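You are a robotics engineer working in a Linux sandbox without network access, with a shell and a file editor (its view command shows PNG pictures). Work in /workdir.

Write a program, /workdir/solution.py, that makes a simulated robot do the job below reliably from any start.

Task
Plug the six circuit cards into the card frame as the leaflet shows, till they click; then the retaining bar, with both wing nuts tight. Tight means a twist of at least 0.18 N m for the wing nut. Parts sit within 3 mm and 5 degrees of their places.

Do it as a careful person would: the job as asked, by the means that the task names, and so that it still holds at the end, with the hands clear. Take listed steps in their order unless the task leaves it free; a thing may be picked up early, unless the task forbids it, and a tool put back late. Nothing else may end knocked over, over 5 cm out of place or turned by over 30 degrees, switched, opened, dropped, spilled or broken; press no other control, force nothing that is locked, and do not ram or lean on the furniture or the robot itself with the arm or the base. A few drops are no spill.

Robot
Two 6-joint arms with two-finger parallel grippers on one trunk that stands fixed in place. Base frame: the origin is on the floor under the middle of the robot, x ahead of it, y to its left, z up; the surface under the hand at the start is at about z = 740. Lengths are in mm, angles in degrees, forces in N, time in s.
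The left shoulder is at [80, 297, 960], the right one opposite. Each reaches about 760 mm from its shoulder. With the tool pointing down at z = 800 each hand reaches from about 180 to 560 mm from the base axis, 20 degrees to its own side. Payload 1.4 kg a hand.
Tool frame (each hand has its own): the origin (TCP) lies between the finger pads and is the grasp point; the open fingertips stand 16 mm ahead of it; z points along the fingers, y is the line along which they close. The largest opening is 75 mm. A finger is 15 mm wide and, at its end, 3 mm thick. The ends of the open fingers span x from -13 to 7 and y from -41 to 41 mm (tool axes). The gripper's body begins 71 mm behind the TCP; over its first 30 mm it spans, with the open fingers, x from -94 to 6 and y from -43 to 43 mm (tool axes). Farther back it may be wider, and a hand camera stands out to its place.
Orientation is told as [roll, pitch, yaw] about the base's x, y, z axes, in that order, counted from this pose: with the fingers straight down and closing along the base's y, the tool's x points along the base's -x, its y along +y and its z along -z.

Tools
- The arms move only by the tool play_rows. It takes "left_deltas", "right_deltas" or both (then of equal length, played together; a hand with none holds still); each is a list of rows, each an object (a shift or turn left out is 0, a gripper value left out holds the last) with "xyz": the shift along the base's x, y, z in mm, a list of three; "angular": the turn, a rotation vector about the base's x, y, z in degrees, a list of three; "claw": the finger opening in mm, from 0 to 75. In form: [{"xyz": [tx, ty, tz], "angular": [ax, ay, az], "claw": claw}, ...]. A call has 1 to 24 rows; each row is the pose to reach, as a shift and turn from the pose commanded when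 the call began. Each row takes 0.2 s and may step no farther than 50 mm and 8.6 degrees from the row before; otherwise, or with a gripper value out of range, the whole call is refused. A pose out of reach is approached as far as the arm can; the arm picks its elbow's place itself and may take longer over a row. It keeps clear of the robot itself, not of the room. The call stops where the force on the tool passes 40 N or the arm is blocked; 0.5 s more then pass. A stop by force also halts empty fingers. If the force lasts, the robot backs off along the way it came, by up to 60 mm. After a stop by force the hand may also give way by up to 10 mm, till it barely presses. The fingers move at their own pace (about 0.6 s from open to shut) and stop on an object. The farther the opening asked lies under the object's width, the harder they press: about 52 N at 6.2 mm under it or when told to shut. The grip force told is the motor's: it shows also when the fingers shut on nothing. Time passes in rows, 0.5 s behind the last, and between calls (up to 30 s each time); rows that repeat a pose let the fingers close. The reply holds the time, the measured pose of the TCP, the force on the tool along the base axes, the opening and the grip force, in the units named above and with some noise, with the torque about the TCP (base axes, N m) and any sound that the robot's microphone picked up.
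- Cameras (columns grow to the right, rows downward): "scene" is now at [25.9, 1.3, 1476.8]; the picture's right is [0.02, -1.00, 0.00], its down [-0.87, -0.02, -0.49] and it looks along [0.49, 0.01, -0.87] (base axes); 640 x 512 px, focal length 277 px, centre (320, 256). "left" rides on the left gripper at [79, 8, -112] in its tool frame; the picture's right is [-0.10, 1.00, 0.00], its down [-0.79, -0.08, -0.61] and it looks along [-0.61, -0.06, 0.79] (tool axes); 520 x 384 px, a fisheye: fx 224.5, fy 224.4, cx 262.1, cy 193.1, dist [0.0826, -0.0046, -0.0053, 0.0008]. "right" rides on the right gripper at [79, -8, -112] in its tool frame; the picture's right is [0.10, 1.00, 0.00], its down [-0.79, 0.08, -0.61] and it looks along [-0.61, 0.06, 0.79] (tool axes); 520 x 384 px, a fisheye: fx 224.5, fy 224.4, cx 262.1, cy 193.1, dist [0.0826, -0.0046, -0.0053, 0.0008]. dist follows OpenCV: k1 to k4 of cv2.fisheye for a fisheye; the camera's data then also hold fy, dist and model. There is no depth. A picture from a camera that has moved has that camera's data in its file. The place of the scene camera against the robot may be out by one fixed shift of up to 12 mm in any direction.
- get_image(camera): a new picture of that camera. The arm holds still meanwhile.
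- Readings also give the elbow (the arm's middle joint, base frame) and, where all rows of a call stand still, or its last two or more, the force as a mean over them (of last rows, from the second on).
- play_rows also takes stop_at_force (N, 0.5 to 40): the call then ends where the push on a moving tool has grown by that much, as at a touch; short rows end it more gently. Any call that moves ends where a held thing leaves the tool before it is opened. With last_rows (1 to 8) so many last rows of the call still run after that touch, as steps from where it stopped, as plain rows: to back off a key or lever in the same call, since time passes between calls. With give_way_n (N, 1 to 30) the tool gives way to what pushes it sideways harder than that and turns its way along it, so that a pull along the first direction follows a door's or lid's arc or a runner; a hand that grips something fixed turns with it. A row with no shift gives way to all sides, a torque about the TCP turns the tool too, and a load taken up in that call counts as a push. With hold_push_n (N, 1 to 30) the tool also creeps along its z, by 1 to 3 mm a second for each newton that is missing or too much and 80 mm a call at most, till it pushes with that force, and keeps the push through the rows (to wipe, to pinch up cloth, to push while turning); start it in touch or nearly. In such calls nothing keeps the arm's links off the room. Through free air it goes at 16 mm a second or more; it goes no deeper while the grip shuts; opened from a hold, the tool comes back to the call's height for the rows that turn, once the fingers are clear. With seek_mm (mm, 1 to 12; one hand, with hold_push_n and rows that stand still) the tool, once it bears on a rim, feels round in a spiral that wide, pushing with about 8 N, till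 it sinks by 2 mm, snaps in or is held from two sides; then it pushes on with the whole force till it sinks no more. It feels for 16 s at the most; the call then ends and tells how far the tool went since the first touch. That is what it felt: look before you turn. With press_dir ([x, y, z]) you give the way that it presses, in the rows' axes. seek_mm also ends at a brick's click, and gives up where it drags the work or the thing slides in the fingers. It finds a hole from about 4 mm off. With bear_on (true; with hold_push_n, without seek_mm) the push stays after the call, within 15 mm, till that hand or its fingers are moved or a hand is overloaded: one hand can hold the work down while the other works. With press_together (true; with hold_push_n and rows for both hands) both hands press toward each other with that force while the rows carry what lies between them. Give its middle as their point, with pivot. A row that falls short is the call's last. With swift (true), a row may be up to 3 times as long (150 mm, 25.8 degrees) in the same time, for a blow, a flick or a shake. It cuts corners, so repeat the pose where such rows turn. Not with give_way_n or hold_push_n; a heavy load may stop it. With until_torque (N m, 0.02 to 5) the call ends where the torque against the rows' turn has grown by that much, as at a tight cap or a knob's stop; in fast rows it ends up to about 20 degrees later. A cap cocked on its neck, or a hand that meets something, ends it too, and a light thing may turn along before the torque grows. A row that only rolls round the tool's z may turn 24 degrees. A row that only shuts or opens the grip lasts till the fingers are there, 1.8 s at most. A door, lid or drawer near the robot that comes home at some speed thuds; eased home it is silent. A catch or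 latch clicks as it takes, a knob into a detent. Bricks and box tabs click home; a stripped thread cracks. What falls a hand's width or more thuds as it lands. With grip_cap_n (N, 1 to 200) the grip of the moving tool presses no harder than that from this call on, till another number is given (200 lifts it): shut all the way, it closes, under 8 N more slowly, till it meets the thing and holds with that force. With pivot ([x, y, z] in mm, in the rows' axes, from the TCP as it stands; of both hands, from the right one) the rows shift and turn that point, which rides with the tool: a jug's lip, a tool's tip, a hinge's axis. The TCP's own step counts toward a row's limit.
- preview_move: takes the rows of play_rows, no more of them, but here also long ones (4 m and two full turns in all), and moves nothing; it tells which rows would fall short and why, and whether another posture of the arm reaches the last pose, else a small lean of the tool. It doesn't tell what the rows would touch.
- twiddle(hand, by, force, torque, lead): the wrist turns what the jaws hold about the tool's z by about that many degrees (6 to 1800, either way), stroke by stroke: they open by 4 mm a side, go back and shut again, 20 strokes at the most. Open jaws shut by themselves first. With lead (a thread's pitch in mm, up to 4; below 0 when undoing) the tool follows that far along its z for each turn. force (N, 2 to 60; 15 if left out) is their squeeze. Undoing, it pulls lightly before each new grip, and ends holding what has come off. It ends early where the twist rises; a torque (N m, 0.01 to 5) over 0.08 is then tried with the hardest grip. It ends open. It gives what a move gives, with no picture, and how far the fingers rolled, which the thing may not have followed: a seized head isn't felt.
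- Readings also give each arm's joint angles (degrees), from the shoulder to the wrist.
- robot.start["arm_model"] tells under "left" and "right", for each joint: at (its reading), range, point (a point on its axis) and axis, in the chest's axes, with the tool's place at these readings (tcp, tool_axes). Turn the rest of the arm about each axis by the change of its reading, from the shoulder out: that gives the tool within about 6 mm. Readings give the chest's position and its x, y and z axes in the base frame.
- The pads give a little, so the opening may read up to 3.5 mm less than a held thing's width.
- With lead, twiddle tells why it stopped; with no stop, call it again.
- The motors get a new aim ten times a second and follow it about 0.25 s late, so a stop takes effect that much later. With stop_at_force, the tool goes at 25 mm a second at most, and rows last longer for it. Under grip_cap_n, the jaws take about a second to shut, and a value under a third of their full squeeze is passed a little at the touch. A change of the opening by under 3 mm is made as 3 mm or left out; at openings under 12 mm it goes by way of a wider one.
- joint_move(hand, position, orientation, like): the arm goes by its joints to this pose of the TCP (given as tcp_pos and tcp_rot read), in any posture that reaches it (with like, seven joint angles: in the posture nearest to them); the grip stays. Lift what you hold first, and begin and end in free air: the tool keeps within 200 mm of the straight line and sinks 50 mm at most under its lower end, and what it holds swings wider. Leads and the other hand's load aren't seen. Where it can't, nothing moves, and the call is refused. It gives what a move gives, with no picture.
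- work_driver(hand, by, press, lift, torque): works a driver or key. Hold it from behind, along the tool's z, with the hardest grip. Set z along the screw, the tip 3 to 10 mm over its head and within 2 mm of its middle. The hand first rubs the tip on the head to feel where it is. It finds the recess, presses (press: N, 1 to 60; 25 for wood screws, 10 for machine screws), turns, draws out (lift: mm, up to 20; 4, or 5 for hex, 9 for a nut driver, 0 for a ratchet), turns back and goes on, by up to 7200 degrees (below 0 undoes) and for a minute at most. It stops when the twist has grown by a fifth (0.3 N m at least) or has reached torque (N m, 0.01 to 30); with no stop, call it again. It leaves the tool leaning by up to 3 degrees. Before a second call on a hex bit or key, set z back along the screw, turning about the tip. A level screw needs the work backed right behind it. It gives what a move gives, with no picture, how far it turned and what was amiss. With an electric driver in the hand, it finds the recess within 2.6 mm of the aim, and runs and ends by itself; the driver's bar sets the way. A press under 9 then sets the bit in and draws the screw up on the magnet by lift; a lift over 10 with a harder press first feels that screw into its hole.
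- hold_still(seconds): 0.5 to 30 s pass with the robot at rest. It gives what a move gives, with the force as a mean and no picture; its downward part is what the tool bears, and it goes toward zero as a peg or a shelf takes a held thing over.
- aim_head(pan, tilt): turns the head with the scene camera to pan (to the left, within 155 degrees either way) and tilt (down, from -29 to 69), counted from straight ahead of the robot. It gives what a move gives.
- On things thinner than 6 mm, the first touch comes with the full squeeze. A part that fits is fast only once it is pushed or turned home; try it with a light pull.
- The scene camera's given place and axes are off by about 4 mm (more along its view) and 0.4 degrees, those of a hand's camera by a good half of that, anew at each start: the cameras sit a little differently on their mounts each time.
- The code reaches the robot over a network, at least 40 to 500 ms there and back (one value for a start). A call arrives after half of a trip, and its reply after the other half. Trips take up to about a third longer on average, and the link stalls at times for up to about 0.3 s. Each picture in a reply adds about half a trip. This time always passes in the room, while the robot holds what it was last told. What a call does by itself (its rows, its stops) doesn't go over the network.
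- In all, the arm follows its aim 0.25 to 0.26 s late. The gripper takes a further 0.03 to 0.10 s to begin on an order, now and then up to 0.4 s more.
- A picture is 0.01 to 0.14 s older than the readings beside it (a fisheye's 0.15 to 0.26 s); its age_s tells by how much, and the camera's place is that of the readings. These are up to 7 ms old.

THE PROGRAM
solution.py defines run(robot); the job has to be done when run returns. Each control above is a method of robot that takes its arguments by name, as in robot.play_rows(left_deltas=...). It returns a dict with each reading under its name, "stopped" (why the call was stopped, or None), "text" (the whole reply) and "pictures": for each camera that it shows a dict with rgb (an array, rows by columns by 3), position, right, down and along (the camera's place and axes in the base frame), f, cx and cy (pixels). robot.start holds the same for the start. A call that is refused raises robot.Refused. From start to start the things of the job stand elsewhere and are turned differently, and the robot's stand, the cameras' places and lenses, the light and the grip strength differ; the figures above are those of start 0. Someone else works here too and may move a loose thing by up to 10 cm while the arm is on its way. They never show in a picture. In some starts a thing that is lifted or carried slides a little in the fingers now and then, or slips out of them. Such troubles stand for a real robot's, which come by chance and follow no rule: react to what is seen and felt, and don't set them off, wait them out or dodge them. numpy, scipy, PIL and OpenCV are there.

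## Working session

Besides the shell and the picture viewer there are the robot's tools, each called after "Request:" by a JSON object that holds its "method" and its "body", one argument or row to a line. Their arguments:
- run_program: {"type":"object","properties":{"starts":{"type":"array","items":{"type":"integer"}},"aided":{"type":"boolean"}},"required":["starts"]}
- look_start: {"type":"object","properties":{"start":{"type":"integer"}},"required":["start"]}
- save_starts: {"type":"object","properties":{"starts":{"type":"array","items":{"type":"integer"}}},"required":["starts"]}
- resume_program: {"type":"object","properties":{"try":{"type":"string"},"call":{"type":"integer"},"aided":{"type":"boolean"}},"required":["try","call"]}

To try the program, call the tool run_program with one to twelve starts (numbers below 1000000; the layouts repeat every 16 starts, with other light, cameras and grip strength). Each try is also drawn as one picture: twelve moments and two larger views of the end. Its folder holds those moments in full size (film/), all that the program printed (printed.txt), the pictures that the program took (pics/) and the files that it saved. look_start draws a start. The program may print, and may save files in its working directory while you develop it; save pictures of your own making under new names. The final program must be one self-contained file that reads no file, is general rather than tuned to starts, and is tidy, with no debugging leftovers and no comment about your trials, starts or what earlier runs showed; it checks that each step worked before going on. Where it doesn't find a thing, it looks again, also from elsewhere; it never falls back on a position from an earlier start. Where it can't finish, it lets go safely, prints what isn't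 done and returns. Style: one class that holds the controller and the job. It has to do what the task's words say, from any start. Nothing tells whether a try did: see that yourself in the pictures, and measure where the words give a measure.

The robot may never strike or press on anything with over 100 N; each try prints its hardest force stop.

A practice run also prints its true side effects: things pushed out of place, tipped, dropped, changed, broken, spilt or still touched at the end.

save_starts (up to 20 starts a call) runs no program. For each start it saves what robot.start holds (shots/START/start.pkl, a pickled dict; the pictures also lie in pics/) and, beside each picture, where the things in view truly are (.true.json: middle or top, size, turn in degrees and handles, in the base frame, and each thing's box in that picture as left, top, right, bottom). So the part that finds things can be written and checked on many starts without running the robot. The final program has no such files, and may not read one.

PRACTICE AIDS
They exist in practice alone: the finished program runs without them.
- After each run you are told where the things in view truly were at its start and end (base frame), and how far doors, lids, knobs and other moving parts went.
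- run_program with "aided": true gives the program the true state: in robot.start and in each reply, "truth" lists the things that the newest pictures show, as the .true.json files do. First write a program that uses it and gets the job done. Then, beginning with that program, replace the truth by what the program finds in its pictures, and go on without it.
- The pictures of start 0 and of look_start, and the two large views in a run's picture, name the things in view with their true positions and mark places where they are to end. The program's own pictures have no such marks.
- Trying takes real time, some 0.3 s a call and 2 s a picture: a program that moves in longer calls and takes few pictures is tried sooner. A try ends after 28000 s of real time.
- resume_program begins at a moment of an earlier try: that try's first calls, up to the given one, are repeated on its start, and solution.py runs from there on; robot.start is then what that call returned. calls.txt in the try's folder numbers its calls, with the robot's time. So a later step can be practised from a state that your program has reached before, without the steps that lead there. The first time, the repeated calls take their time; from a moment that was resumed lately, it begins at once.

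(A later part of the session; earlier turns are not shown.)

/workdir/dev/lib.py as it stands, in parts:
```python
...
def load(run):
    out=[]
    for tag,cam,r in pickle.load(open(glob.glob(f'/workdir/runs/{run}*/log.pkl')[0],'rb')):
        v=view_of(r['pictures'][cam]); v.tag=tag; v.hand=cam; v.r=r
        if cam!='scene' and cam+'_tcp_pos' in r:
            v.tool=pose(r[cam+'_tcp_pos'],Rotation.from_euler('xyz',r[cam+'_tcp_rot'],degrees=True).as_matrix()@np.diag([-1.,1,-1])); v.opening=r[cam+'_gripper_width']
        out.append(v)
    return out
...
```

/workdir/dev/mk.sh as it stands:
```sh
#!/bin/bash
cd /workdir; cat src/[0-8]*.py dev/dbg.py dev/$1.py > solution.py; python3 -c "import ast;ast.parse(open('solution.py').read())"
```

Request:
{"method": "run_program", "body": {
  "starts": [225,227,228,229,230,231,232,233,234,235,236,238]
}}

```text
start 225: the program ran to its end; ended at 1158 s after 567 calls; force stops 0; side effects: none; picture: runs/053_start225/film.png
truly, at the start (base frame, mm): card frame middle [443.0, 100.0, 804.0], turned 168.0 degrees; retaining bar middle [414.0, -168.0, 765.0], turned 0.0 degrees; yellow circuit card middle [467.0, 310.0, 789.0], turned -91.0 degrees; blue circuit card middle [347.0, 262.0, 789.0], turned -91.0 degrees; red circuit card middle [467.0, 266.0, 789.0], turned 89.0 degrees; white circuit card middle [348.0, 362.0, 789.0], turned -91.0 degrees; green circuit card middle [468.0, 360.0, 789.0], turned -91.0 degrees; black circuit card middle [347.0, 312.0, 789.0], turned -91.0 degrees; wing nut middle [534.0, -208.0, 756.0], turned -78.0 degrees; wing nut middle [464.0, -244.0, 756.0], turned -142.0 degrees; slotted board middle [437.0, 314.0, 753.0], turned -91.0 degrees; clamp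 board middle [415.0, -203.0, 751.0], turned -90.0 degrees
truly, at the end (base frame, mm): card frame middle [443.0, 101.0, 804.0], turned 168.0 degrees; retaining bar middle [443.0, 100.0, 853.0], turned -12.0 degrees; yellow circuit card middle [530.0, 82.0, 810.0], turned 168.0 degrees; blue circuit card middle [495.0, 89.0, 810.0], turned 168.0 degrees; red circuit card middle [459.0, 97.0, 810.0], turned 168.0 degrees; white circuit card middle [424.0, 104.0, 810.0], turned 168.0 degrees; green circuit card middle [389.0, 111.0, 810.0], turned 168.0 degrees; black circuit card middle [353.0, 118.0, 810.0], turned 168.0 degrees; wing nut middle [327.0, 124.0, 866.0], turned 101.0 degrees; slotted board middle [437.0, 314.0, 753.0], turned -91.0 degrees; putty tin middle [520.0, -425.0, 757.0], turned -100.0 degrees; clamp board middle [415.0, -203.0, 751.0], turned -90.0 degrees
All cards, the bar and both nuts are in place.

start 227: the program ran to its end; ended at 1702 s after 731 calls; force stops 0; side effects: none; picture: runs/053_start227/film.png
truly, at the start (base frame, mm): card frame middle [495.0, -63.0, 804.0], turned -50.0 degrees; retaining bar middle [496.0, -290.0, 765.0], turned -6.0 degrees; yellow circuit card middle [519.0, 184.0, 789.0], turned -87.0 degrees; blue circuit card middle [401.0, 128.0, 789.0], turned -87.0 degrees; red circuit card middle [521.0, 139.0, 789.0], turned 93.0 degrees; white circuit card middle [396.0, 228.0, 789.0], turned -87.0 degrees; green circuit card middle [516.0, 234.0, 789.0], turned -87.0 degrees; black circuit card middle [399.0, 178.0, 789.0], turned -87.0 degrees; wing nut middle [490.0, -209.0, 746.0], turned -1.0 degrees; wing nut middle [522.0, -401.0, 756.0], turned -1.0 degrees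; clamp board middle [493.0, -324.0, 751.0], turned -96.0 degrees; putty tin middle [570.0, -575.0, 757.0], turned -100.0 degrees; slotted board middle [489.0, 185.0, 753.0], turned -87.0 degrees
truly, at the end (base frame, mm): card frame middle [495.0, -63.0, 804.0], turned -50.0 degrees; retaining bar middle [496.0, -63.0, 853.0], turned -50.0 degrees; yellow circuit card middle [439.0, 5.0, 809.0], turned -50.0 degrees; blue circuit card middle [462.0, -23.0, 810.0], turned -50.0 degrees; red circuit card middle [485.0, -50.0, 809.0], turned -50.0 degrees; white circuit card middle [508.0, -78.0, 810.0], turned -50.0 degrees; green circuit card middle [531.0, -105.0, 810.0], turned -50.0 degrees; black circuit card middle [555.0, -133.0, 810.0], turned -50.0 degrees; wing nut middle [419.0, 28.0, 866.0], turned 85.0 degrees; wing nut middle [572.0, -153.0, 866.0], turned 63.0 degrees; clamp board middle [492.0, -324.0, 751.0], turned -96.0 degrees
All cards, the bar and both nuts are in place.

start 228: the program ran to its end; ended at 1450 s after 613 calls; force stops 0; side effects: none; picture: runs/053_start228/film.png
truly, at the start (base frame, mm): card frame middle [402.0, -33.0, 804.0], turned 83.0 degrees; retaining bar middle [475.0, -241.0, 765.0], turned 3.0 degrees; yellow circuit card middle [531.0, 221.0, 789.0], turned -91.0 degrees; blue circuit card middle [410.0, 173.0, 789.0], turned -91.0 degrees; red circuit card middle [530.0, 176.0, 789.0], turned 89.0 degrees; white circuit card middle [413.0, 273.0, 789.0], turned -91.0 degrees; green circuit card middle [533.0, 271.0, 789.0], turned -91.0 degrees; black circuit card middle [411.0, 223.0, 789.0], turned -91.0 degrees; wing nut middle [366.0, -297.0, 756.0], turned 19.0 degrees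; wing nut middle [457.0, -317.0, 756.0], turned -3.0 degrees; clamp board middle [477.0, -276.0, 751.0], turned -87.0 degrees; slotted board middle [501.0, 224.0, 753.0], turned -91.0 degrees
truly, at the end (base frame, mm): card frame middle [402.0, -33.0, 804.0], turned 83.0 degrees; retaining bar middle [401.0, -33.0, 853.0], turned 83.0 degrees; yellow circuit card middle [390.0, -121.0, 810.0], turned 83.0 degrees; blue circuit card middle [395.0, -85.0, 810.0], turned 83.0 degrees; red circuit card middle [399.0, -49.0, 810.0], turned 82.0 degrees; white circuit card middle [404.0, -14.0, 810.0], turned 83.0 degrees; green circuit card middle [408.0, 22.0, 810.0], turned 82.0 degrees; black circuit card middle [413.0, 58.0, 810.0], turned 82.0 degrees; wing nut middle [386.0, -150.0, 866.0], turned 71.0 degrees; wing nut middle [416.0, 84.0, 866.0], turned -84.0 degrees; clamp board middle [477.0, -276.0, 751.0], turned -87.0 degrees; putty tin middle [570.0, -525.0, 757.0], turned -100.0 degrees
All cards, the bar and both nuts are in place.

start 229: the program ran to its end; ended at 1462 s after 606 calls; force stops 0; side effects: none; picture: runs/053_start229/film.png
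truly, at the start (base frame, mm): card frame middle [304.0, 74.0, 804.0], turned -33.0 degrees; retaining bar middle [350.0, -126.0, 765.0], turned -4.0 degrees; yellow circuit card middle [346.0, 316.0, 789.0], turned -89.0 degrees; blue circuit card middle [228.0, 263.0, 789.0], turned -89.0 degrees; red circuit card middle [347.0, 271.0, 789.0], turned 91.0 degrees; white circuit card middle [225.0, 363.0, 789.0], turned -89.0 degrees; green circuit card middle [345.0, 366.0, 789.0], turned -89.0 degrees; black circuit card middle [226.0, 313.0, 789.0], turned -89.0 degrees; wing nut middle [187.0, -162.0, 749.0], turned 33.0 degrees; wing nut middle [269.0, -230.0, 756.0], turned 70.0 degrees; slotted board middle [316.0, 318.0, 753.0], turned -89.0 degrees; clamp board middle [348.0, -161.0, 751.0], turned -94.0 degrees; control unit leaflet middle [648.0, 72.0, 873.0], turned -94.0 degrees
truly, at the end (base frame, mm): card frame middle [332.0, 54.0, 804.0], turned -33.0 degrees; retaining bar middle [332.0, 54.0, 853.0], turned -33.0 degrees; yellow circuit card middle [258.0, 103.0, 810.0], turned -33.0 degrees; blue circuit card middle [288.0, 83.0, 810.0], turned -33.0 degrees; red circuit card middle [319.0, 64.0, 810.0], turned -33.0 degrees; white circuit card middle [349.0, 44.0, 810.0], turned -33.0 degrees; green circuit card middle [379.0, 25.0, 810.0], turned -33.0 degrees; black circuit card middle [409.0, 5.0, 810.0], turned -33.0 degrees; wing nut middle [432.0, -9.0, 866.0], turned -170.0 degrees; wing nut middle [233.0, 119.0, 866.0], turned 11.0 degrees; slotted board middle [316.0, 318.0, 753.0], turned -89.0 degrees; putty tin middle [420.0, -425.0, 757.0], turned -100.0 degrees; record brush middle [515.0, -425.0, 759.0], turned -8.0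 degrees; clamp board middle [348.0, -161.0, 751.0], turned -94.0 degrees; wooden case middle [525.0, -590.0, 755.0], turned -90.0 degrees
All cards, the bar and both nuts are in place.

start 230: the program ran to its end; ended at 1234 s after 601 calls; force stops 0; side effects: none; picture: runs/053_start230/film.png
truly, at the start (base frame, mm): card frame middle [395.0, 10.0, 804.0], turned 162.0 degrees; retaining bar middle [367.0, -281.0, 765.0], turned 6.0 degrees; yellow circuit card middle [416.0, 236.0, 789.0], turned -92.0 degrees; blue circuit card middle [294.0, 190.0, 789.0], turned -92.0 degrees; red circuit card middle [414.0, 191.0, 789.0], turned 88.0 degrees; white circuit card middle [298.0, 290.0, 789.0], turned -92.0 degrees; green circuit card middle [418.0, 286.0, 789.0], turned -92.0 degrees; black circuit card middle [296.0, 240.0, 789.0], turned -92.0 degrees; wing nut middle [475.0, -329.0, 756.0], turned 104.0 degrees; wing nut middle [303.0, -244.0, 756.0], turned 85.0 degrees; slotted board middle [386.0, 240.0, 753.0], turned -92.0 degrees; clamp board middle [370.0, -316.0, 751.0], turned -84.0 degrees; control unit leaflet middle [676.0, -66.0, 873.0], turned -85.0 degrees
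truly, at the end (base frame, mm): card frame middle [395.0, 10.0, 804.0], turned 162.0 degrees; retaining bar middle [395.0, 10.0, 853.0], turned -18.0 degrees; yellow circuit card middle [479.0, -18.0, 810.0], turned 162.0 degrees; blue circuit card middle [445.0, -7.0, 810.0], turned 162.0 degrees; red circuit card middle [410.0, 5.0, 809.0], turned 161.0 degrees; white circuit card middle [376.0, 16.0, 810.0], turned 161.0 degrees; green circuit card middle [342.0, 27.0, 809.0], turned 161.0 degrees; black circuit card middle [308.0, 39.0, 809.0], turned 162.0 degrees; wing nut middle [283.0, 47.0, 866.0], turned 101.0 degrees; wing nut middle [507.0, -27.0, 866.0], turned 73.0 degrees; clamp board middle [371.0, -316.0, 751.0], turned -84.0 degrees; putty tin middle [470.0, -525.0, 757.0], turned -100.0 degrees; slotted board middle [386.0, 240.0, 753.0], turned -92.0 degrees; record brush middle [565.0, -525.0, 759.0], turned -8.0 degrees
All cards, the bar and both nuts are in place.

start 231: the program ran to its end; ended at 1502 s after 679 calls; force stops 0; side effects: none; picture: runs/053_start231/film.png
truly, at the start (base frame, mm): card frame middle [462.0, -70.0, 804.0], turned 97.0 degrees; retaining bar middle [492.0, -286.0, 765.0], turned -1.0 degrees; yellow circuit card middle [523.0, 176.0, 789.0], turned -95.0 degrees; blue circuit card middle [399.0, 136.0, 789.0], turned -95.0 degrees; red circuit card middle [519.0, 132.0, 789.0], turned 85.0 degrees; white circuit card middle [407.0, 236.0, 789.0], turned -95.0 degrees; green circuit card middle [527.0, 226.0, 789.0], turned -95.0 degrees; black circuit card middle [403.0, 186.0, 789.0], turned -95.0 degrees; wing nut middle [344.0, -352.0, 756.0], turned 160.0 degrees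; clamp board middle [491.0, -321.0, 751.0], turned -91.0 degrees; slotted board middle [493.0, 181.0, 753.0], turned -95.0 degrees
truly, at the end (base frame, mm): card frame middle [462.0, -70.0, 804.0], turned 97.0 degrees; retaining bar middle [461.0, -70.0, 853.0], turned 97.0 degrees; yellow circuit card middle [472.0, -159.0, 810.0], turned 97.0 degrees; blue circuit card middle [468.0, -123.0, 810.0], turned 97.0 degrees; red circuit card middle [463.0, -87.0, 809.0], turned 97.0 degrees; white circuit card middle [459.0, -51.0, 809.0], turned 97.0 degrees; green circuit card middle [454.0, -15.0, 810.0], turned 97.0 degrees; black circuit card middle [450.0, 20.0, 810.0], turned 97.0 degrees; wing nut middle [447.0, 47.0, 866.0], turned -96.0 degrees; wing nut middle [476.0, -187.0, 866.0], turned 69.0 degrees; clamp board middle [491.0, -321.0, 751.0], turned -91.0 degrees
Setback: something is in the way of the right hand.
Looking again: it is not known how the second wing nut lies.
All cards, the bar and both nuts are in place.

start 232: the program ran to its end; ended at 1277 s after 592 calls; force stops 0; side effects: none; picture: runs/053_start232/film.png
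truly, at the start (base frame, mm): card frame middle [426.0, 61.0, 804.0], turned 148.0 degrees; retaining bar middle [431.0, -173.0, 765.0], turned -10.0 degrees; yellow circuit card middle [473.0, 302.0, 789.0], turned -96.0 degrees; blue circuit card middle [348.0, 265.0, 789.0], turned -96.0 degrees; red circuit card middle [468.0, 258.0, 789.0], turned 84.0 degrees; white circuit card middle [359.0, 364.0, 789.0], turned -96.0 degrees; green circuit card middle [478.0, 352.0, 789.0], turned -96.0 degrees; black circuit card middle [354.0, 314.0, 789.0], turned -96.0 degrees; wing nut middle [480.0, -243.0, 756.0], turned -114.0 degrees; wing nut middle [305.0, -244.0, 756.0], turned -164.0 degrees; slotted board middle [443.0, 308.0, 753.0], turned -96.0 degrees; clamp board middle [425.0, -208.0, 751.0], turned -100.0 degrees
truly, at the end (base frame, mm): card frame middle [426.0, 61.0, 804.0], turned 148.0 degrees; retaining bar middle [426.0, 60.0, 853.0], turned -33.0 degrees; yellow circuit card middle [501.0, 13.0, 810.0], turned 148.0 degrees; blue circuit card middle [471.0, 32.0, 810.0], turned 148.0 degrees; red circuit card middle [440.0, 52.0, 810.0], turned 148.0 degrees; white circuit card middle [410.0, 71.0, 810.0], turned 148.0 degrees; green circuit card middle [379.0, 90.0, 810.0], turned 148.0 degrees; black circuit card middle [349.0, 110.0, 810.0], turned 148.0 degrees; wing nut middle [326.0, 124.0, 866.0], turned 101.0 degrees; wing nut middle [526.0, -3.0, 866.0], turned 71.0 degrees; slotted board middle [443.0, 308.0, 753.0], turned -96.0 degrees; putty tin middle [520.0, -425.0, 757.0], turned -100.0 degrees; clamp board middle [425.0, -208.0, 751.0], turned -100.0 degrees
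All cards, the bar and both nuts are in place.

start 233: the program ran to its end; ended at 1549 s after 617 calls; force stops 0; side effects: none; picture: runs/053_start233/film.png
truly, at the start (base frame, mm): card frame middle [452.0, 140.0, 804.0], turned -175.0 degrees; retaining bar middle [490.0, -135.0, 765.0], turned 0.0 degrees; yellow circuit card middle [527.0, 319.0, 789.0], turned -92.0 degrees; blue circuit card middle [405.0, 273.0, 789.0], turned -92.0 degrees; red circuit card middle [525.0, 275.0, 789.0], turned 88.0 degrees; white circuit card middle [408.0, 373.0, 789.0], turned -92.0 degrees; green circuit card middle [528.0, 369.0, 789.0], turned -92.0 degrees; black circuit card middle [407.0, 323.0, 789.0], turned -92.0 degrees; wing nut middle [329.0, -181.0, 749.0], turned 137.0 degrees; wing nut middle [432.0, -79.0, 749.0], turned -40.0 degrees; slotted board middle [497.0, 323.0, 753.0], turned -92.0 degrees; clamp board middle [490.0, -170.0, 751.0], turned -90.0 degrees
truly, at the end (base frame, mm): card frame middle [452.0, 140.0, 804.0], turned -175.0 degrees; retaining bar middle [452.0, 140.0, 853.0], turned 5.0 degrees; yellow circuit card middle [541.0, 148.0, 810.0], turned -175.0 degrees; blue circuit card middle [505.0, 144.0, 810.0], turned -175.0 degrees; red circuit card middle [469.0, 141.0, 810.0], turned -175.0 degrees; white circuit card middle [433.0, 138.0, 810.0], turned -175.0 degrees; green circuit card middle [397.0, 134.0, 810.0], turned -175.0 degrees; black circuit card middle [361.0, 131.0, 810.0], turned -175.0 degrees; wing nut middle [335.0, 129.0, 866.0], turned 106.0 degrees; slotted board middle [497.0, 323.0, 753.0], turned -92.0 degrees
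All cards, the bar and both nuts are in place.

start 234: the program ran to its end; ended at 1356 s after 560 calls; force stops 0; side effects: none; picture: runs/053_start234/film.png
truly, at the start (base frame, mm): card frame middle [392.0, -31.0, 804.0], turned -115.0 degrees; retaining bar middle [423.0, -249.0, 765.0], turned 1.0 degrees; yellow circuit card middle [452.0, 231.0, 789.0], turned -94.0 degrees; blue circuit card middle [329.0, 190.0, 789.0], turned -94.0 degrees; red circuit card middle [449.0, 187.0, 789.0], turned 86.0 degrees; white circuit card middle [336.0, 289.0, 789.0], turned -94.0 degrees; green circuit card middle [456.0, 281.0, 789.0], turned -94.0 degrees; black circuit card middle [333.0, 239.0, 789.0], turned -94.0 degrees; wing nut middle [312.0, -296.0, 756.0], turned 51.0 degrees; wing nut middle [383.0, -298.0, 756.0], turned 169.0 degrees; slotted board middle [423.0, 236.0, 753.0], turned -94.0 degrees; clamp board middle [424.0, -284.0, 751.0], turned -89.0 degrees
truly, at the end (base frame, mm): card frame middle [392.0, -31.0, 804.0], turned -115.0 degrees; retaining bar middle [393.0, -31.0, 853.0], turned 65.0 degrees; yellow circuit card middle [431.0, 49.0, 810.0], turned -116.0 degrees; blue circuit card middle [416.0, 17.0, 810.0], turned -116.0 degrees; red circuit card middle [400.0, -16.0, 810.0], turned -115.0 degrees; white circuit card middle [385.0, -49.0, 809.0], turned -115.0 degrees; green circuit card middle [369.0, -81.0, 809.0], turned -116.0 degrees; black circuit card middle [354.0, -114.0, 810.0], turned -115.0 degrees; wing nut middle [342.0, -137.0, 866.0], turned 72.0 degrees; wing nut middle [444.0, 76.0, 866.0], turned 92.0 degrees; slotted board middle [423.0, 236.0, 753.0], turned -94.0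 degrees; clamp board middle [424.0, -284.0, 751.0], turned -89.0 degrees; putty tin middle [520.0, -525.0, 757.0], turned -100.0 degrees
All cards, the bar and both nuts are in place.

start 235: the program ran to its end; ended at 1386 s after 643 calls; force stops 0; side effects: none; picture: runs/053_start235/film.png
truly, at the start (base frame, mm): card frame middle [527.0, -30.0, 804.0], turned -9.0 degrees; retaining bar middle [517.0, -281.0, 765.0], turned 6.0 degrees; yellow circuit card middle [562.0, 170.0, 789.0], turned -85.0 degrees; blue circuit card middle [447.0, 109.0, 789.0], turned -85.0 degrees; red circuit card middle [566.0, 126.0, 789.0], turned 95.0 degrees; white circuit card middle [438.0, 209.0, 789.0], turned -85.0 degrees; green circuit card middle [558.0, 220.0, 789.0], turned -85.0 degrees; black circuit card middle [443.0, 159.0, 789.0], turned -85.0 degrees; wing nut middle [491.0, -387.0, 756.0], turned -146.0 degrees; wing nut middle [518.0, -237.0, 756.0], turned -97.0 degrees; clamp board middle [521.0, -316.0, 751.0], turned -84.0 degrees; slotted board middle [532.0, 170.0, 753.0], turned -85.0 degrees
truly, at the end (base frame, mm): card frame middle [496.0, -25.0, 804.0], turned -13.0 degrees; retaining bar middle [497.0, -25.0, 853.0], turned -13.0 degrees; yellow circuit card middle [410.0, -5.0, 809.0], turned -13.0 degrees; blue circuit card middle [446.0, -13.0, 809.0], turned -13.0 degrees; red circuit card middle [481.0, -21.0, 809.0], turned -13.0 degrees; white circuit card middle [516.0, -29.0, 809.0], turned -13.0 degrees; green circuit card middle [551.0, -37.0, 809.0], turned -13.0 degrees; black circuit card middle [586.0, -45.0, 810.0], turned -13.0 degrees; wing nut middle [611.0, -51.0, 866.0], turned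 73.0 degrees; wing nut middle [381.0, 2.0, 866.0], turned -93.0 degrees; clamp board middle [521.0, -316.0, 751.0], turned -84.0 degrees
All cards, the bar and both nuts are in place.

start 236: the program ran to its end; ended at 1069 s after 512 calls; force stops 0; side effects: none; picture: runs/053_start236/film.png
truly, at the start (base frame, mm): card frame middle [365.0, -87.0, 804.0], turned -23.0 degrees; retaining bar middle [396.0, -302.0, 765.0], turned -4.0 degrees; yellow circuit card middle [412.0, 152.0, 789.0], turned -92.0 degrees; blue circuit card middle [291.0, 106.0, 789.0], turned -92.0 degrees; red circuit card middle [411.0, 107.0, 789.0], turned 88.0 degrees; white circuit card middle [294.0, 206.0, 789.0], turned -92.0 degrees; green circuit card middle [414.0, 202.0, 789.0], turned -92.0 degrees; black circuit card middle [293.0, 156.0, 789.0], turned -92.0 degrees; wing nut middle [292.0, -419.0, 750.0], turned -163.0 degrees; wing nut middle [368.0, -346.0, 756.0], turned -55.0 degrees; clamp board middle [394.0, -337.0, 751.0], turned -94.0 degrees; slotted board middle [383.0, 155.0, 753.0], turned -92.0 degrees; control unit leaflet middle [699.0, -171.0, 873.0], turned -96.0 degrees; putty tin middle [470.0, -575.0, 757.0], turned -100.0 degrees
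truly, at the end (base frame, mm): card frame middle [365.0, -87.0, 804.0], turned -23.0 degrees; retaining bar middle [365.0, -87.0, 853.0], turned -23.0 degrees; yellow circuit card middle [284.0, -52.0, 809.0], turned -24.0 degrees; blue circuit card middle [317.0, -66.0, 810.0], turned -23.0 degrees; red circuit card middle [350.0, -80.0, 810.0], turned -24.0 degrees; white circuit card middle [383.0, -95.0, 810.0], turned -24.0 degrees; green circuit card middle [416.0, -109.0, 810.0], turned -24.0 degrees; black circuit card middle [450.0, -124.0, 809.0], turned -23.0 degrees; wing nut middle [473.0, -134.0, 866.0], turned -118.0 degrees; wing nut middle [257.0, -40.0, 866.0], turned -85.0 degrees; clamp board middle [394.0, -337.0, 751.0], turned -94.0 degrees; putty tin middle [470.0, -575.0, 757.0], turned -100.0 degrees; record brush middle [565.0, -575.0, 759.0], turned -8.0 degrees
All cards, the bar and both nuts are in place.

start 238: the program ran to its end; ended at 1571 s after 680 calls; force stops 0; side effects: none; picture: runs/053_start238/film.png
truly, at the start (base frame, mm): card frame middle [469.0, -125.0, 804.0], turned -9.0 degrees; retaining bar middle [482.0, -310.0, 765.0], turned -5.0 degrees; yellow circuit card middle [506.0, 96.0, 789.0], turned -94.0 degrees; blue circuit card middle [383.0, 55.0, 789.0], turned -94.0 degrees; red circuit card middle [503.0, 52.0, 789.0], turned 86.0 degrees; white circuit card middle [390.0, 154.0, 789.0], turned -94.0 degrees; green circuit card middle [509.0, 146.0, 789.0], turned -94.0 degrees; black circuit card middle [386.0, 105.0, 789.0], turned -94.0 degrees; wing nut middle [497.0, -424.0, 756.0], turned -111.0 degrees; wing nut middle [548.0, -392.0, 756.0], turned 27.0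 degrees; clamp board middle [479.0, -345.0, 751.0], turned -95.0 degrees
truly, at the end (base frame, mm): card frame middle [469.0, -125.0, 804.0], turned -9.0 degrees; retaining bar middle [469.0, -125.0, 853.0], turned -9.0 degrees; yellow circuit card middle [382.0, -111.0, 809.0], turned -9.0 degrees; blue circuit card middle [418.0, -117.0, 809.0], turned -9.0 degrees; red circuit card middle [452.0, -122.0, 810.0], turned -9.0 degrees; white circuit card middle [488.0, -128.0, 809.0], turned -9.0 degrees; green circuit card middle [524.0, -133.0, 809.0], turned -9.0 degrees; black circuit card middle [560.0, -139.0, 810.0], turned -9.0 degrees; wing nut middle [352.0, -107.0, 866.0], turned 70.0 degrees; wing nut middle [586.0, -143.0, 866.0], turned -116.0 degrees; clamp board middle [479.0, -345.0, 751.0], turned -95.0 degrees
All cards, the bar and both nuts are in place.
```

```bash
cd /workdir && ls runs/053_start225/film; python3 - <<'EOF'
import glob,cv2,numpy as np,os
rows=[]
for s in (225,233):
    d=f'runs/053_start{s}'
    fs=sorted(glob.glob(d+'/pics/*.png'),key=lambda f:int(os.path.basename(f).split('_')[0]))
    print(s,fs[-1], open(d+'/calls.txt').read().strip().split('\n')[-4:])
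    a=cv2.imread(fs[-1])[::-1,::-1]
    a=cv2.resize(a[90:340,110:410],None,fx=2,fy=2,interpolation=cv2.INTER_CUBIC)
    f=cv2.imread(d+'/film.png'); print(f.shape)
    rows.append(a)
cv2.imwrite('tmp/m.png',np.hstack(rows))
EOF
```

```text
00_0s.png
01_44s.png
02_84s.png
03_127s.png
04_180s.png
05_256s.png
06_401s.png
07_555s.png
08_725s.png
09_851s.png
10_1003s.png
11_1158s.png
225 runs/053_start225/pics/620_left.png ['564 1148.7 s get_image', '565 1150.8 s play_rows', '566 1156.2 s play_rows', '567 1157.6 s play_rows']
(1000, 1280, 3)
233 runs/053_start233/pics/674_left.png ['614 1538.3 s get_image', '615 1541.0 s play_rows', '616 1546.8 s play_rows', '617 1548.6 s play_rows']
(1000, 1280, 3)
```

View /workdir/tmp/m.png

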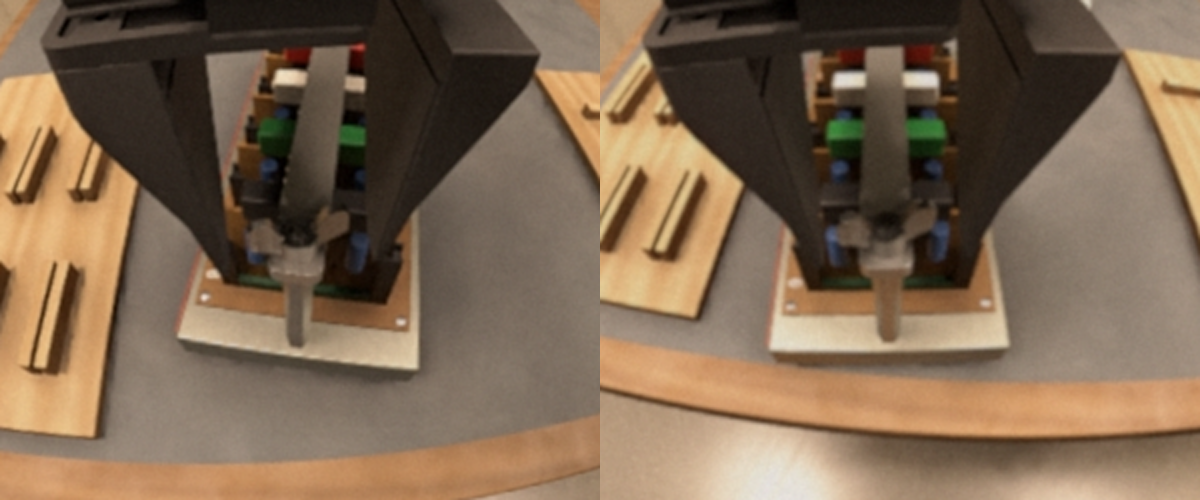

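View /workdir/runs/053_start233/film.png

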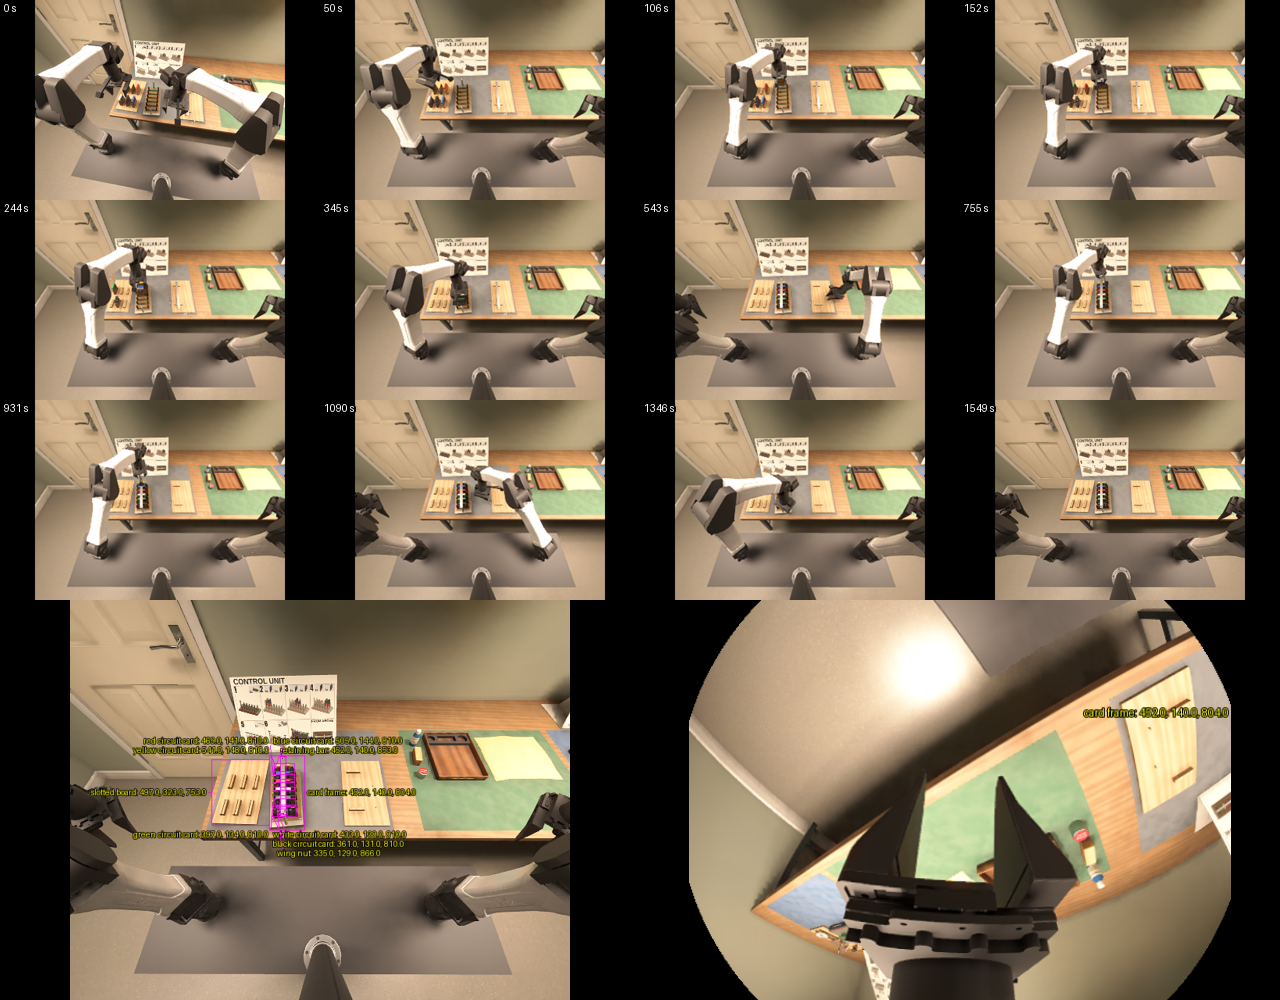

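```bash
cd /workdir && python3 - <<'EOF'
import glob,cv2,numpy as np,os,json
rows=[]
for s,stud in ((225,(558,76,866)),(233,(570,150,866))):
    d=f'runs/053_start{s}'
    fs=sorted(glob.glob(d+'/pics/*.png'),key=lambda f:int(os.path.basename(f).split('_')[0]))
    near=[f for f in fs if 'scene' not in f and np.linalg.norm(np.array((j:=json.load(open(f[:-4]+'.json')))['position'])+135*np.array(j['along'])-stud)<45]
    print(s,len(near),near[-2:])
    a=cv2.imread(near[-1])[::-1,::-1]
    a=cv2.resize(a[130:280,180:340],None,fx=3.2,fy=3.2,interpolation=cv2.INTER_CUBIC)
    e=cv2.imread(sorted(glob.glob(d+'/film/*.png'))[-1]); print(e.shape)
    H,W=e.shape[:2]
    e=cv2.resize(e[150:300,200:360],None,fx=3.2,fy=3.2,interpolation=cv2.INTER_CUBIC)
    rows.append(np.hstack([a,e]))
cv2.imwrite('tmp/m.png',np.vstack(rows))
EOF
```

```text
225 18 ['runs/053_start225/pics/436_left.png', 'runs/053_start225/pics/454_left.png']
(400, 640, 3)
233 20 ['runs/053_start233/pics/466_left.png', 'runs/053_start233/pics/483_left.png']
(400, 640, 3)
```

View /workdir/tmp/m.png

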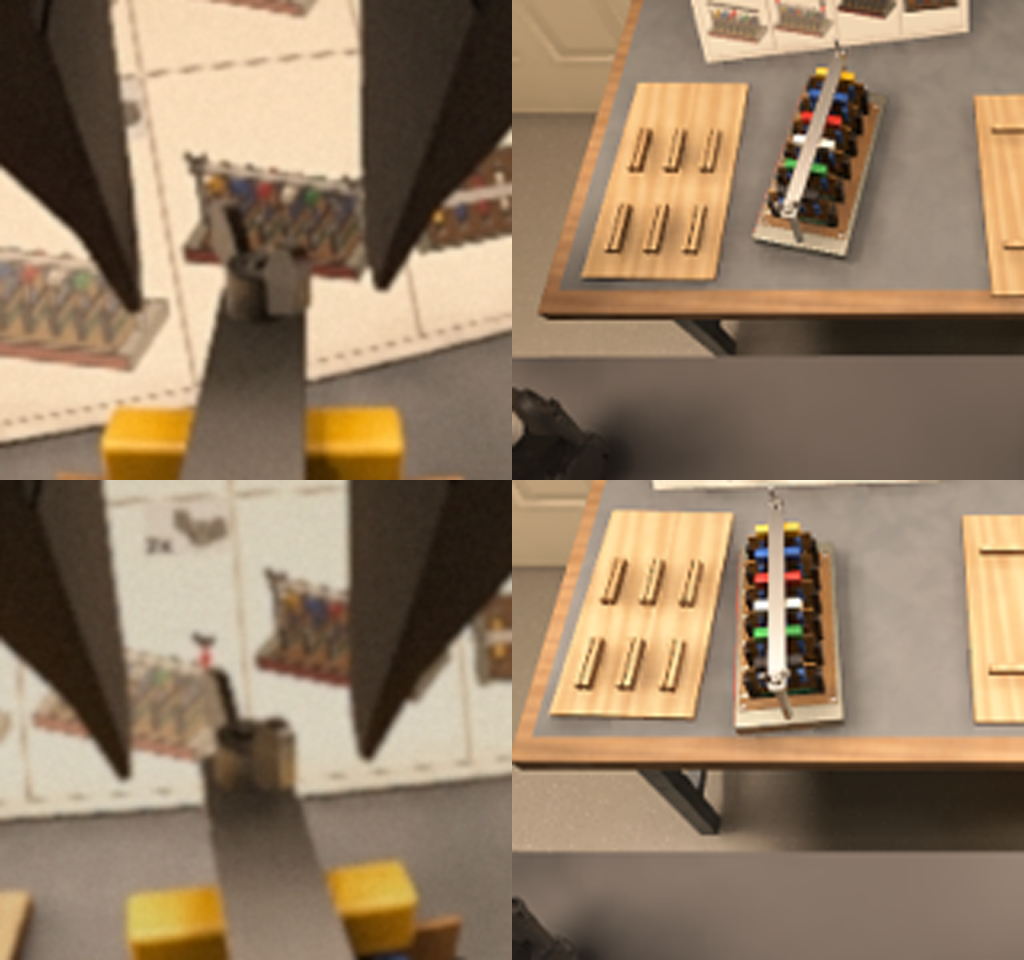

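```bash
cd /workdir && cat runs/053_start231/printed.txt; python3 - <<'EOF'
import glob,cv2,numpy as np,os,json
d='runs/053_start231'
calls=[l.split() for l in open(d+'/calls.txt') if l[0].isdigit()]
print([c for c in calls if c[3]=='joint_move'])
img=[c for c in calls if c[3]=='get_image']
fs=[f for f in sorted(glob.glob(d+'/pics/*.png'),key=lambda f:int(os.path.basename(f).split('_')[0])) if not os.path.basename(f).startswith('000')]
print(len(img),len(fs))
for c,f in zip(img,fs):
    j=json.load(open(f[:-4]+'.json'))
    if 'right' in f and float(c[1])>330 and j['position'][1]<-230: print(c[0],c[1],os.path.basename(f),np.round(j['position']).astype(int).tolist(),end=' | ')
EOF
```

```text
Setback: something is in the way of the right hand.
Looking again: it is not known how the second wing nut lies.
All cards, the bar and both nuts are in place.
[['59', '137.9', 's', 'joint_move']]
169 169
237 519.4 278_right.png [409, -289, 1031] | 240 523.5 282_right.png [359, -289, 897] | 243 530.1 285_right.png [358, -290, 873] | 246 536.7 288_right.png [360, -288, 872] | 248 540.2 290_right.png [358, -289, 872] | 251 544.1 293_right.png [356, -289, 899] | 263 567.7 306_right.png [319, -323, 1013] | 265 572.2 308_right.png [407, -322, 1000] | 267 576.2 310_right.png [469, -320, 981] | 270 583.7 314_right.png [311, -312, 915] | 272 588.2 316_right.png [311, -386, 920] | 275 595.1 319_right.png [487, -290, 920] | 277 599.6 321_right.png [482, -398, 921] | 279 602.9 323_right.png [514, -411, 921] | 284 614.3 329_right.png [568, -324, 867] | 286 617.8 331_right.png [595, -325, 880] | 289 625.5 334_right.png [320, -427, 906] | 292 632.0 337_right.png [328, -421, 882] | 294 635.4 339_right.png [330, -422, 884] | 299 642.4 344_right.png [329, -421, 908] | 301 645.2 346_right.png [405, -433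, 917] | 303 648.6 349_right.png [406, -431, 886] | 309 659.7 355_right.png [409, -341, 917] | 311 664.3 357_right.png [415, -404, 923] | 314 670.0 360_right.png [447, -385, 935] | 317 676.5 363_right.png [448, -385, 910] | 322 684.1 369_right.png [448, -385, 932] | 327 694.8 374_right.png [428, -232, 797] | 333 704.8 380_right.png [416, -332, 918] | 335 709.3 382_right.png [418, -402, 919] | 339 719.0 386_right.png [437, -279, 897] | 341 722.4 389_right.png [439, -277, 872] | 346 729.5 394_right.png [438, -276, 891] | 358 753.8 406_right.png [513, -266, 1008] | 365 768.6 414_right.png [516, -270, 989] | 372 786.0 421_right.png [518, -269, 988] | 380 805.9 430_right.png [518, -269, 987] | 387 823.3 437_right.png [516, -268, 987] | 394 840.7 444_right.png [518, -268, 986] | 401 858.6 452_right.png [516, -269, 986] | 408 876.1 459_right.png [516, -268, 986] | 415 893.5 467_right.png [517, -269, 986] | 422 910.9 474_right.png [516, -269, 983] | 429 928.3 481_right.png [517, -269, 983] | 436 946.2 489_right.png [516, -268, 984] | 443 964.1 496_right.png [518, -268, 984] | 461 990.2 514_right.png [545, -338, 859] | 463 993.9 517_right.png [500, -232, 955] | 468 1005.3 522_right.png [560, -277, 871] | 470 1009.7 524_right.png [586, -341, 862] | 476 1024.8 530_right.png [563, -264, 871] | 484 1043.5 538_right.png [563, -262, 865] | 504 1100.5 559_right.png [552, -256, 862] | 508 1110.8 564_right.png [321, -319, 1013] | 510 1115.6 566_right.png [408, -324, 997] | 512 1119.9 568_right.png [471, -318, 978] | 515 1125.9 571_right.png [407, -264, 915] | 517 1130.4 573_right.png [461, -334, 921] | 533 1165.2 589_right.png [446, -315, 943] | 536 1171.7 593_right.png [444, -314, 910] | 542 1181.0 599_right.png [410, -279, 918] | 544 1185.4 601_right.png [423, -352, 922] | 
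```

```bash
cd /workdir && python3 - <<'EOF'
import cv2,numpy as np
d='runs/053_start231/pics/'
ims=[]
for n in (329,514,522,530,538,559,564,568,573):
    a=cv2.imread(d+'%d_right.png'%n)[::-1,::-1][60:330,90:430].copy()
    a=cv2.resize(a,None,fx=1.25,fy=1.25,interpolation=cv2.INTER_CUBIC); cv2.putText(a,str(n),(5,20),0,.7,(0,255,255),2); ims.append(a)
cv2.imwrite('tmp/m.png',np.vstack([np.hstack(ims[k:k+3]) for k in (0,3,6)]))
EOF
sed -n 470,512p runs/053_start231/calls.txt | awk '{printf "%s:%s:%s ",$1,$2,substr($4,1,3)}'
```

```text
470:1009.7:get 471:1011.9:pla 472:1017.6:pla 473:1019.3:pla 474:1019.4:get 475:1024.7:pla 476:1024.8:get 477:1031.1:pla 478:1032.4:pla 479:1032.5:get 480:1034.9:pla 481:1038.2:pla 482:1038.3:get 483:1043.4:pla 484:1043.5:get 485:1049.8:pla 486:1050.7:pla 487:1050.8:get 488:1055.7:pla 489:1061.5:pla 490:1065.8:pla 491:1066.0:get 492:1069.3:pla 493:1072.8:pla 494:1076.2:pla 495:1079.7:pla 496:1079.8:get 497:1083.1:pla 498:1086.0:pla 499:1087.1:pla 500:1092.9:pla 501:1095.0:pla 502:1095.1:get 503:1100.3:pla 504:1100.5:get 505:1104.0:pla 506:1104.1:get 507:1110.6:pla 508:1110.8:get 509:1115.4:pla 510:1115.6:get 511:1119.8:pla 512:1119.9:get 
```

View /workdir/tmp/m.png

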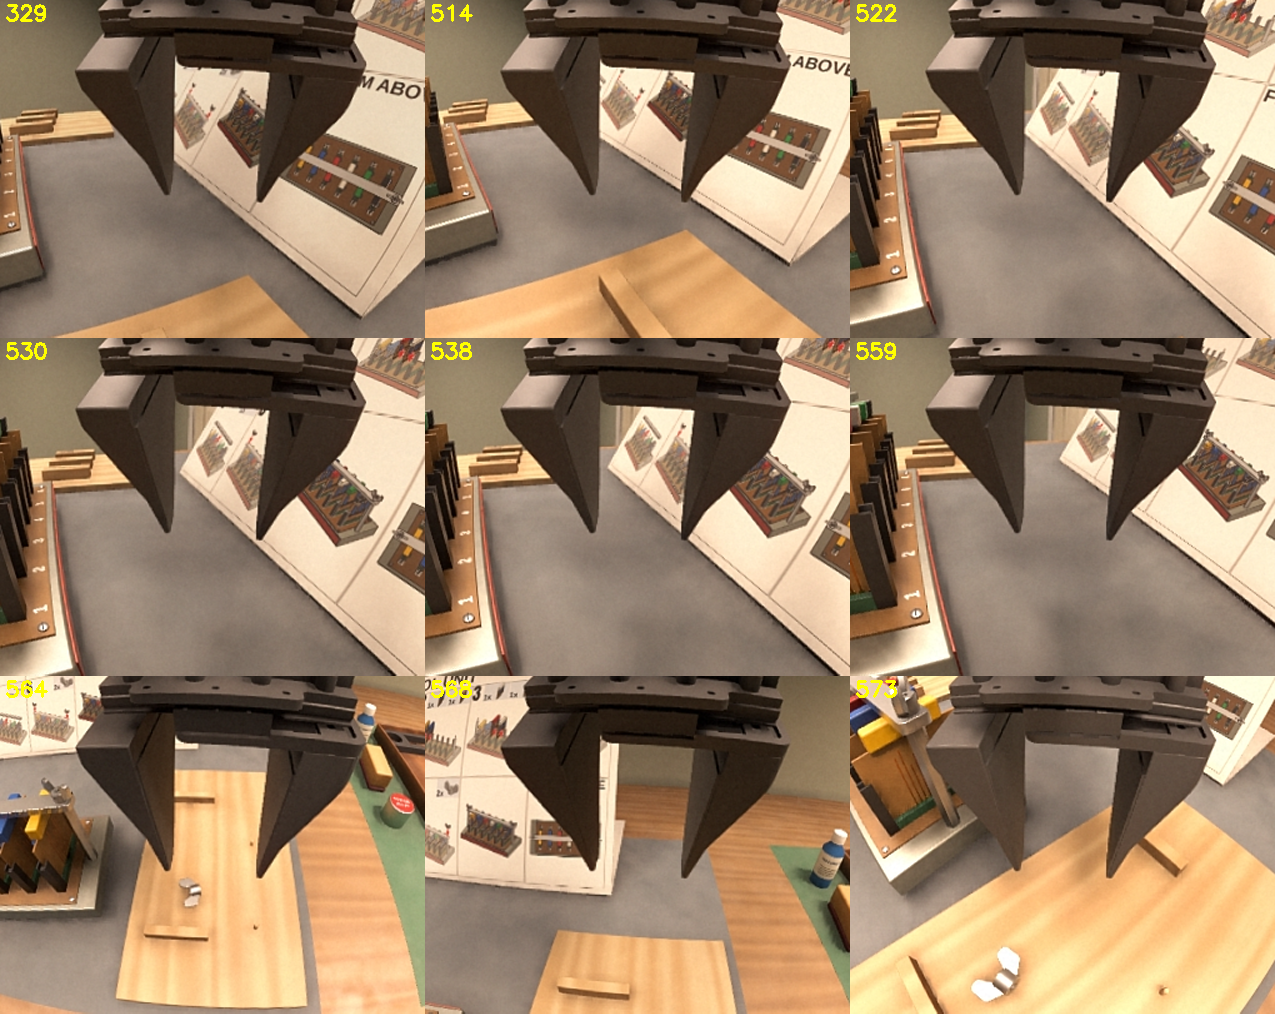

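```bash
cd /workdir && bash dev/mk.sh xall && grep -h "study" runs/04[479]*/trace.txt runs/05[12]*/trace.txt | sed 's/.*wing nut //' | awk '{s=$1; q=substr($2,2); if (s>=0.23 && q>=0.48) print s,q,$3,$4}' | sort -n | awk 'NR<=14{print} END{print NR}'
```

```text
0.29093117 0.64 n314 1.83
0.2926181 0.70 n343 4.78
0.2974398 0.65 n306 118.09
0.29958764 0.64 n338 0.22
0.3112311 0.70 n339 5.68
0.3124549 0.70 n318 3.09
0.32315743 0.69 n308 90.47
0.32436326 0.73 n336 0.39
0.33228293 0.68 n336 0.66
0.33557084 0.67 n342 69.38
0.3358521 0.75 n341 0.22
0.33933645 0.75 n300 90.39
0.33943373 0.62 n339 5.32
0.34196126 0.61 n283 71.74
392
```

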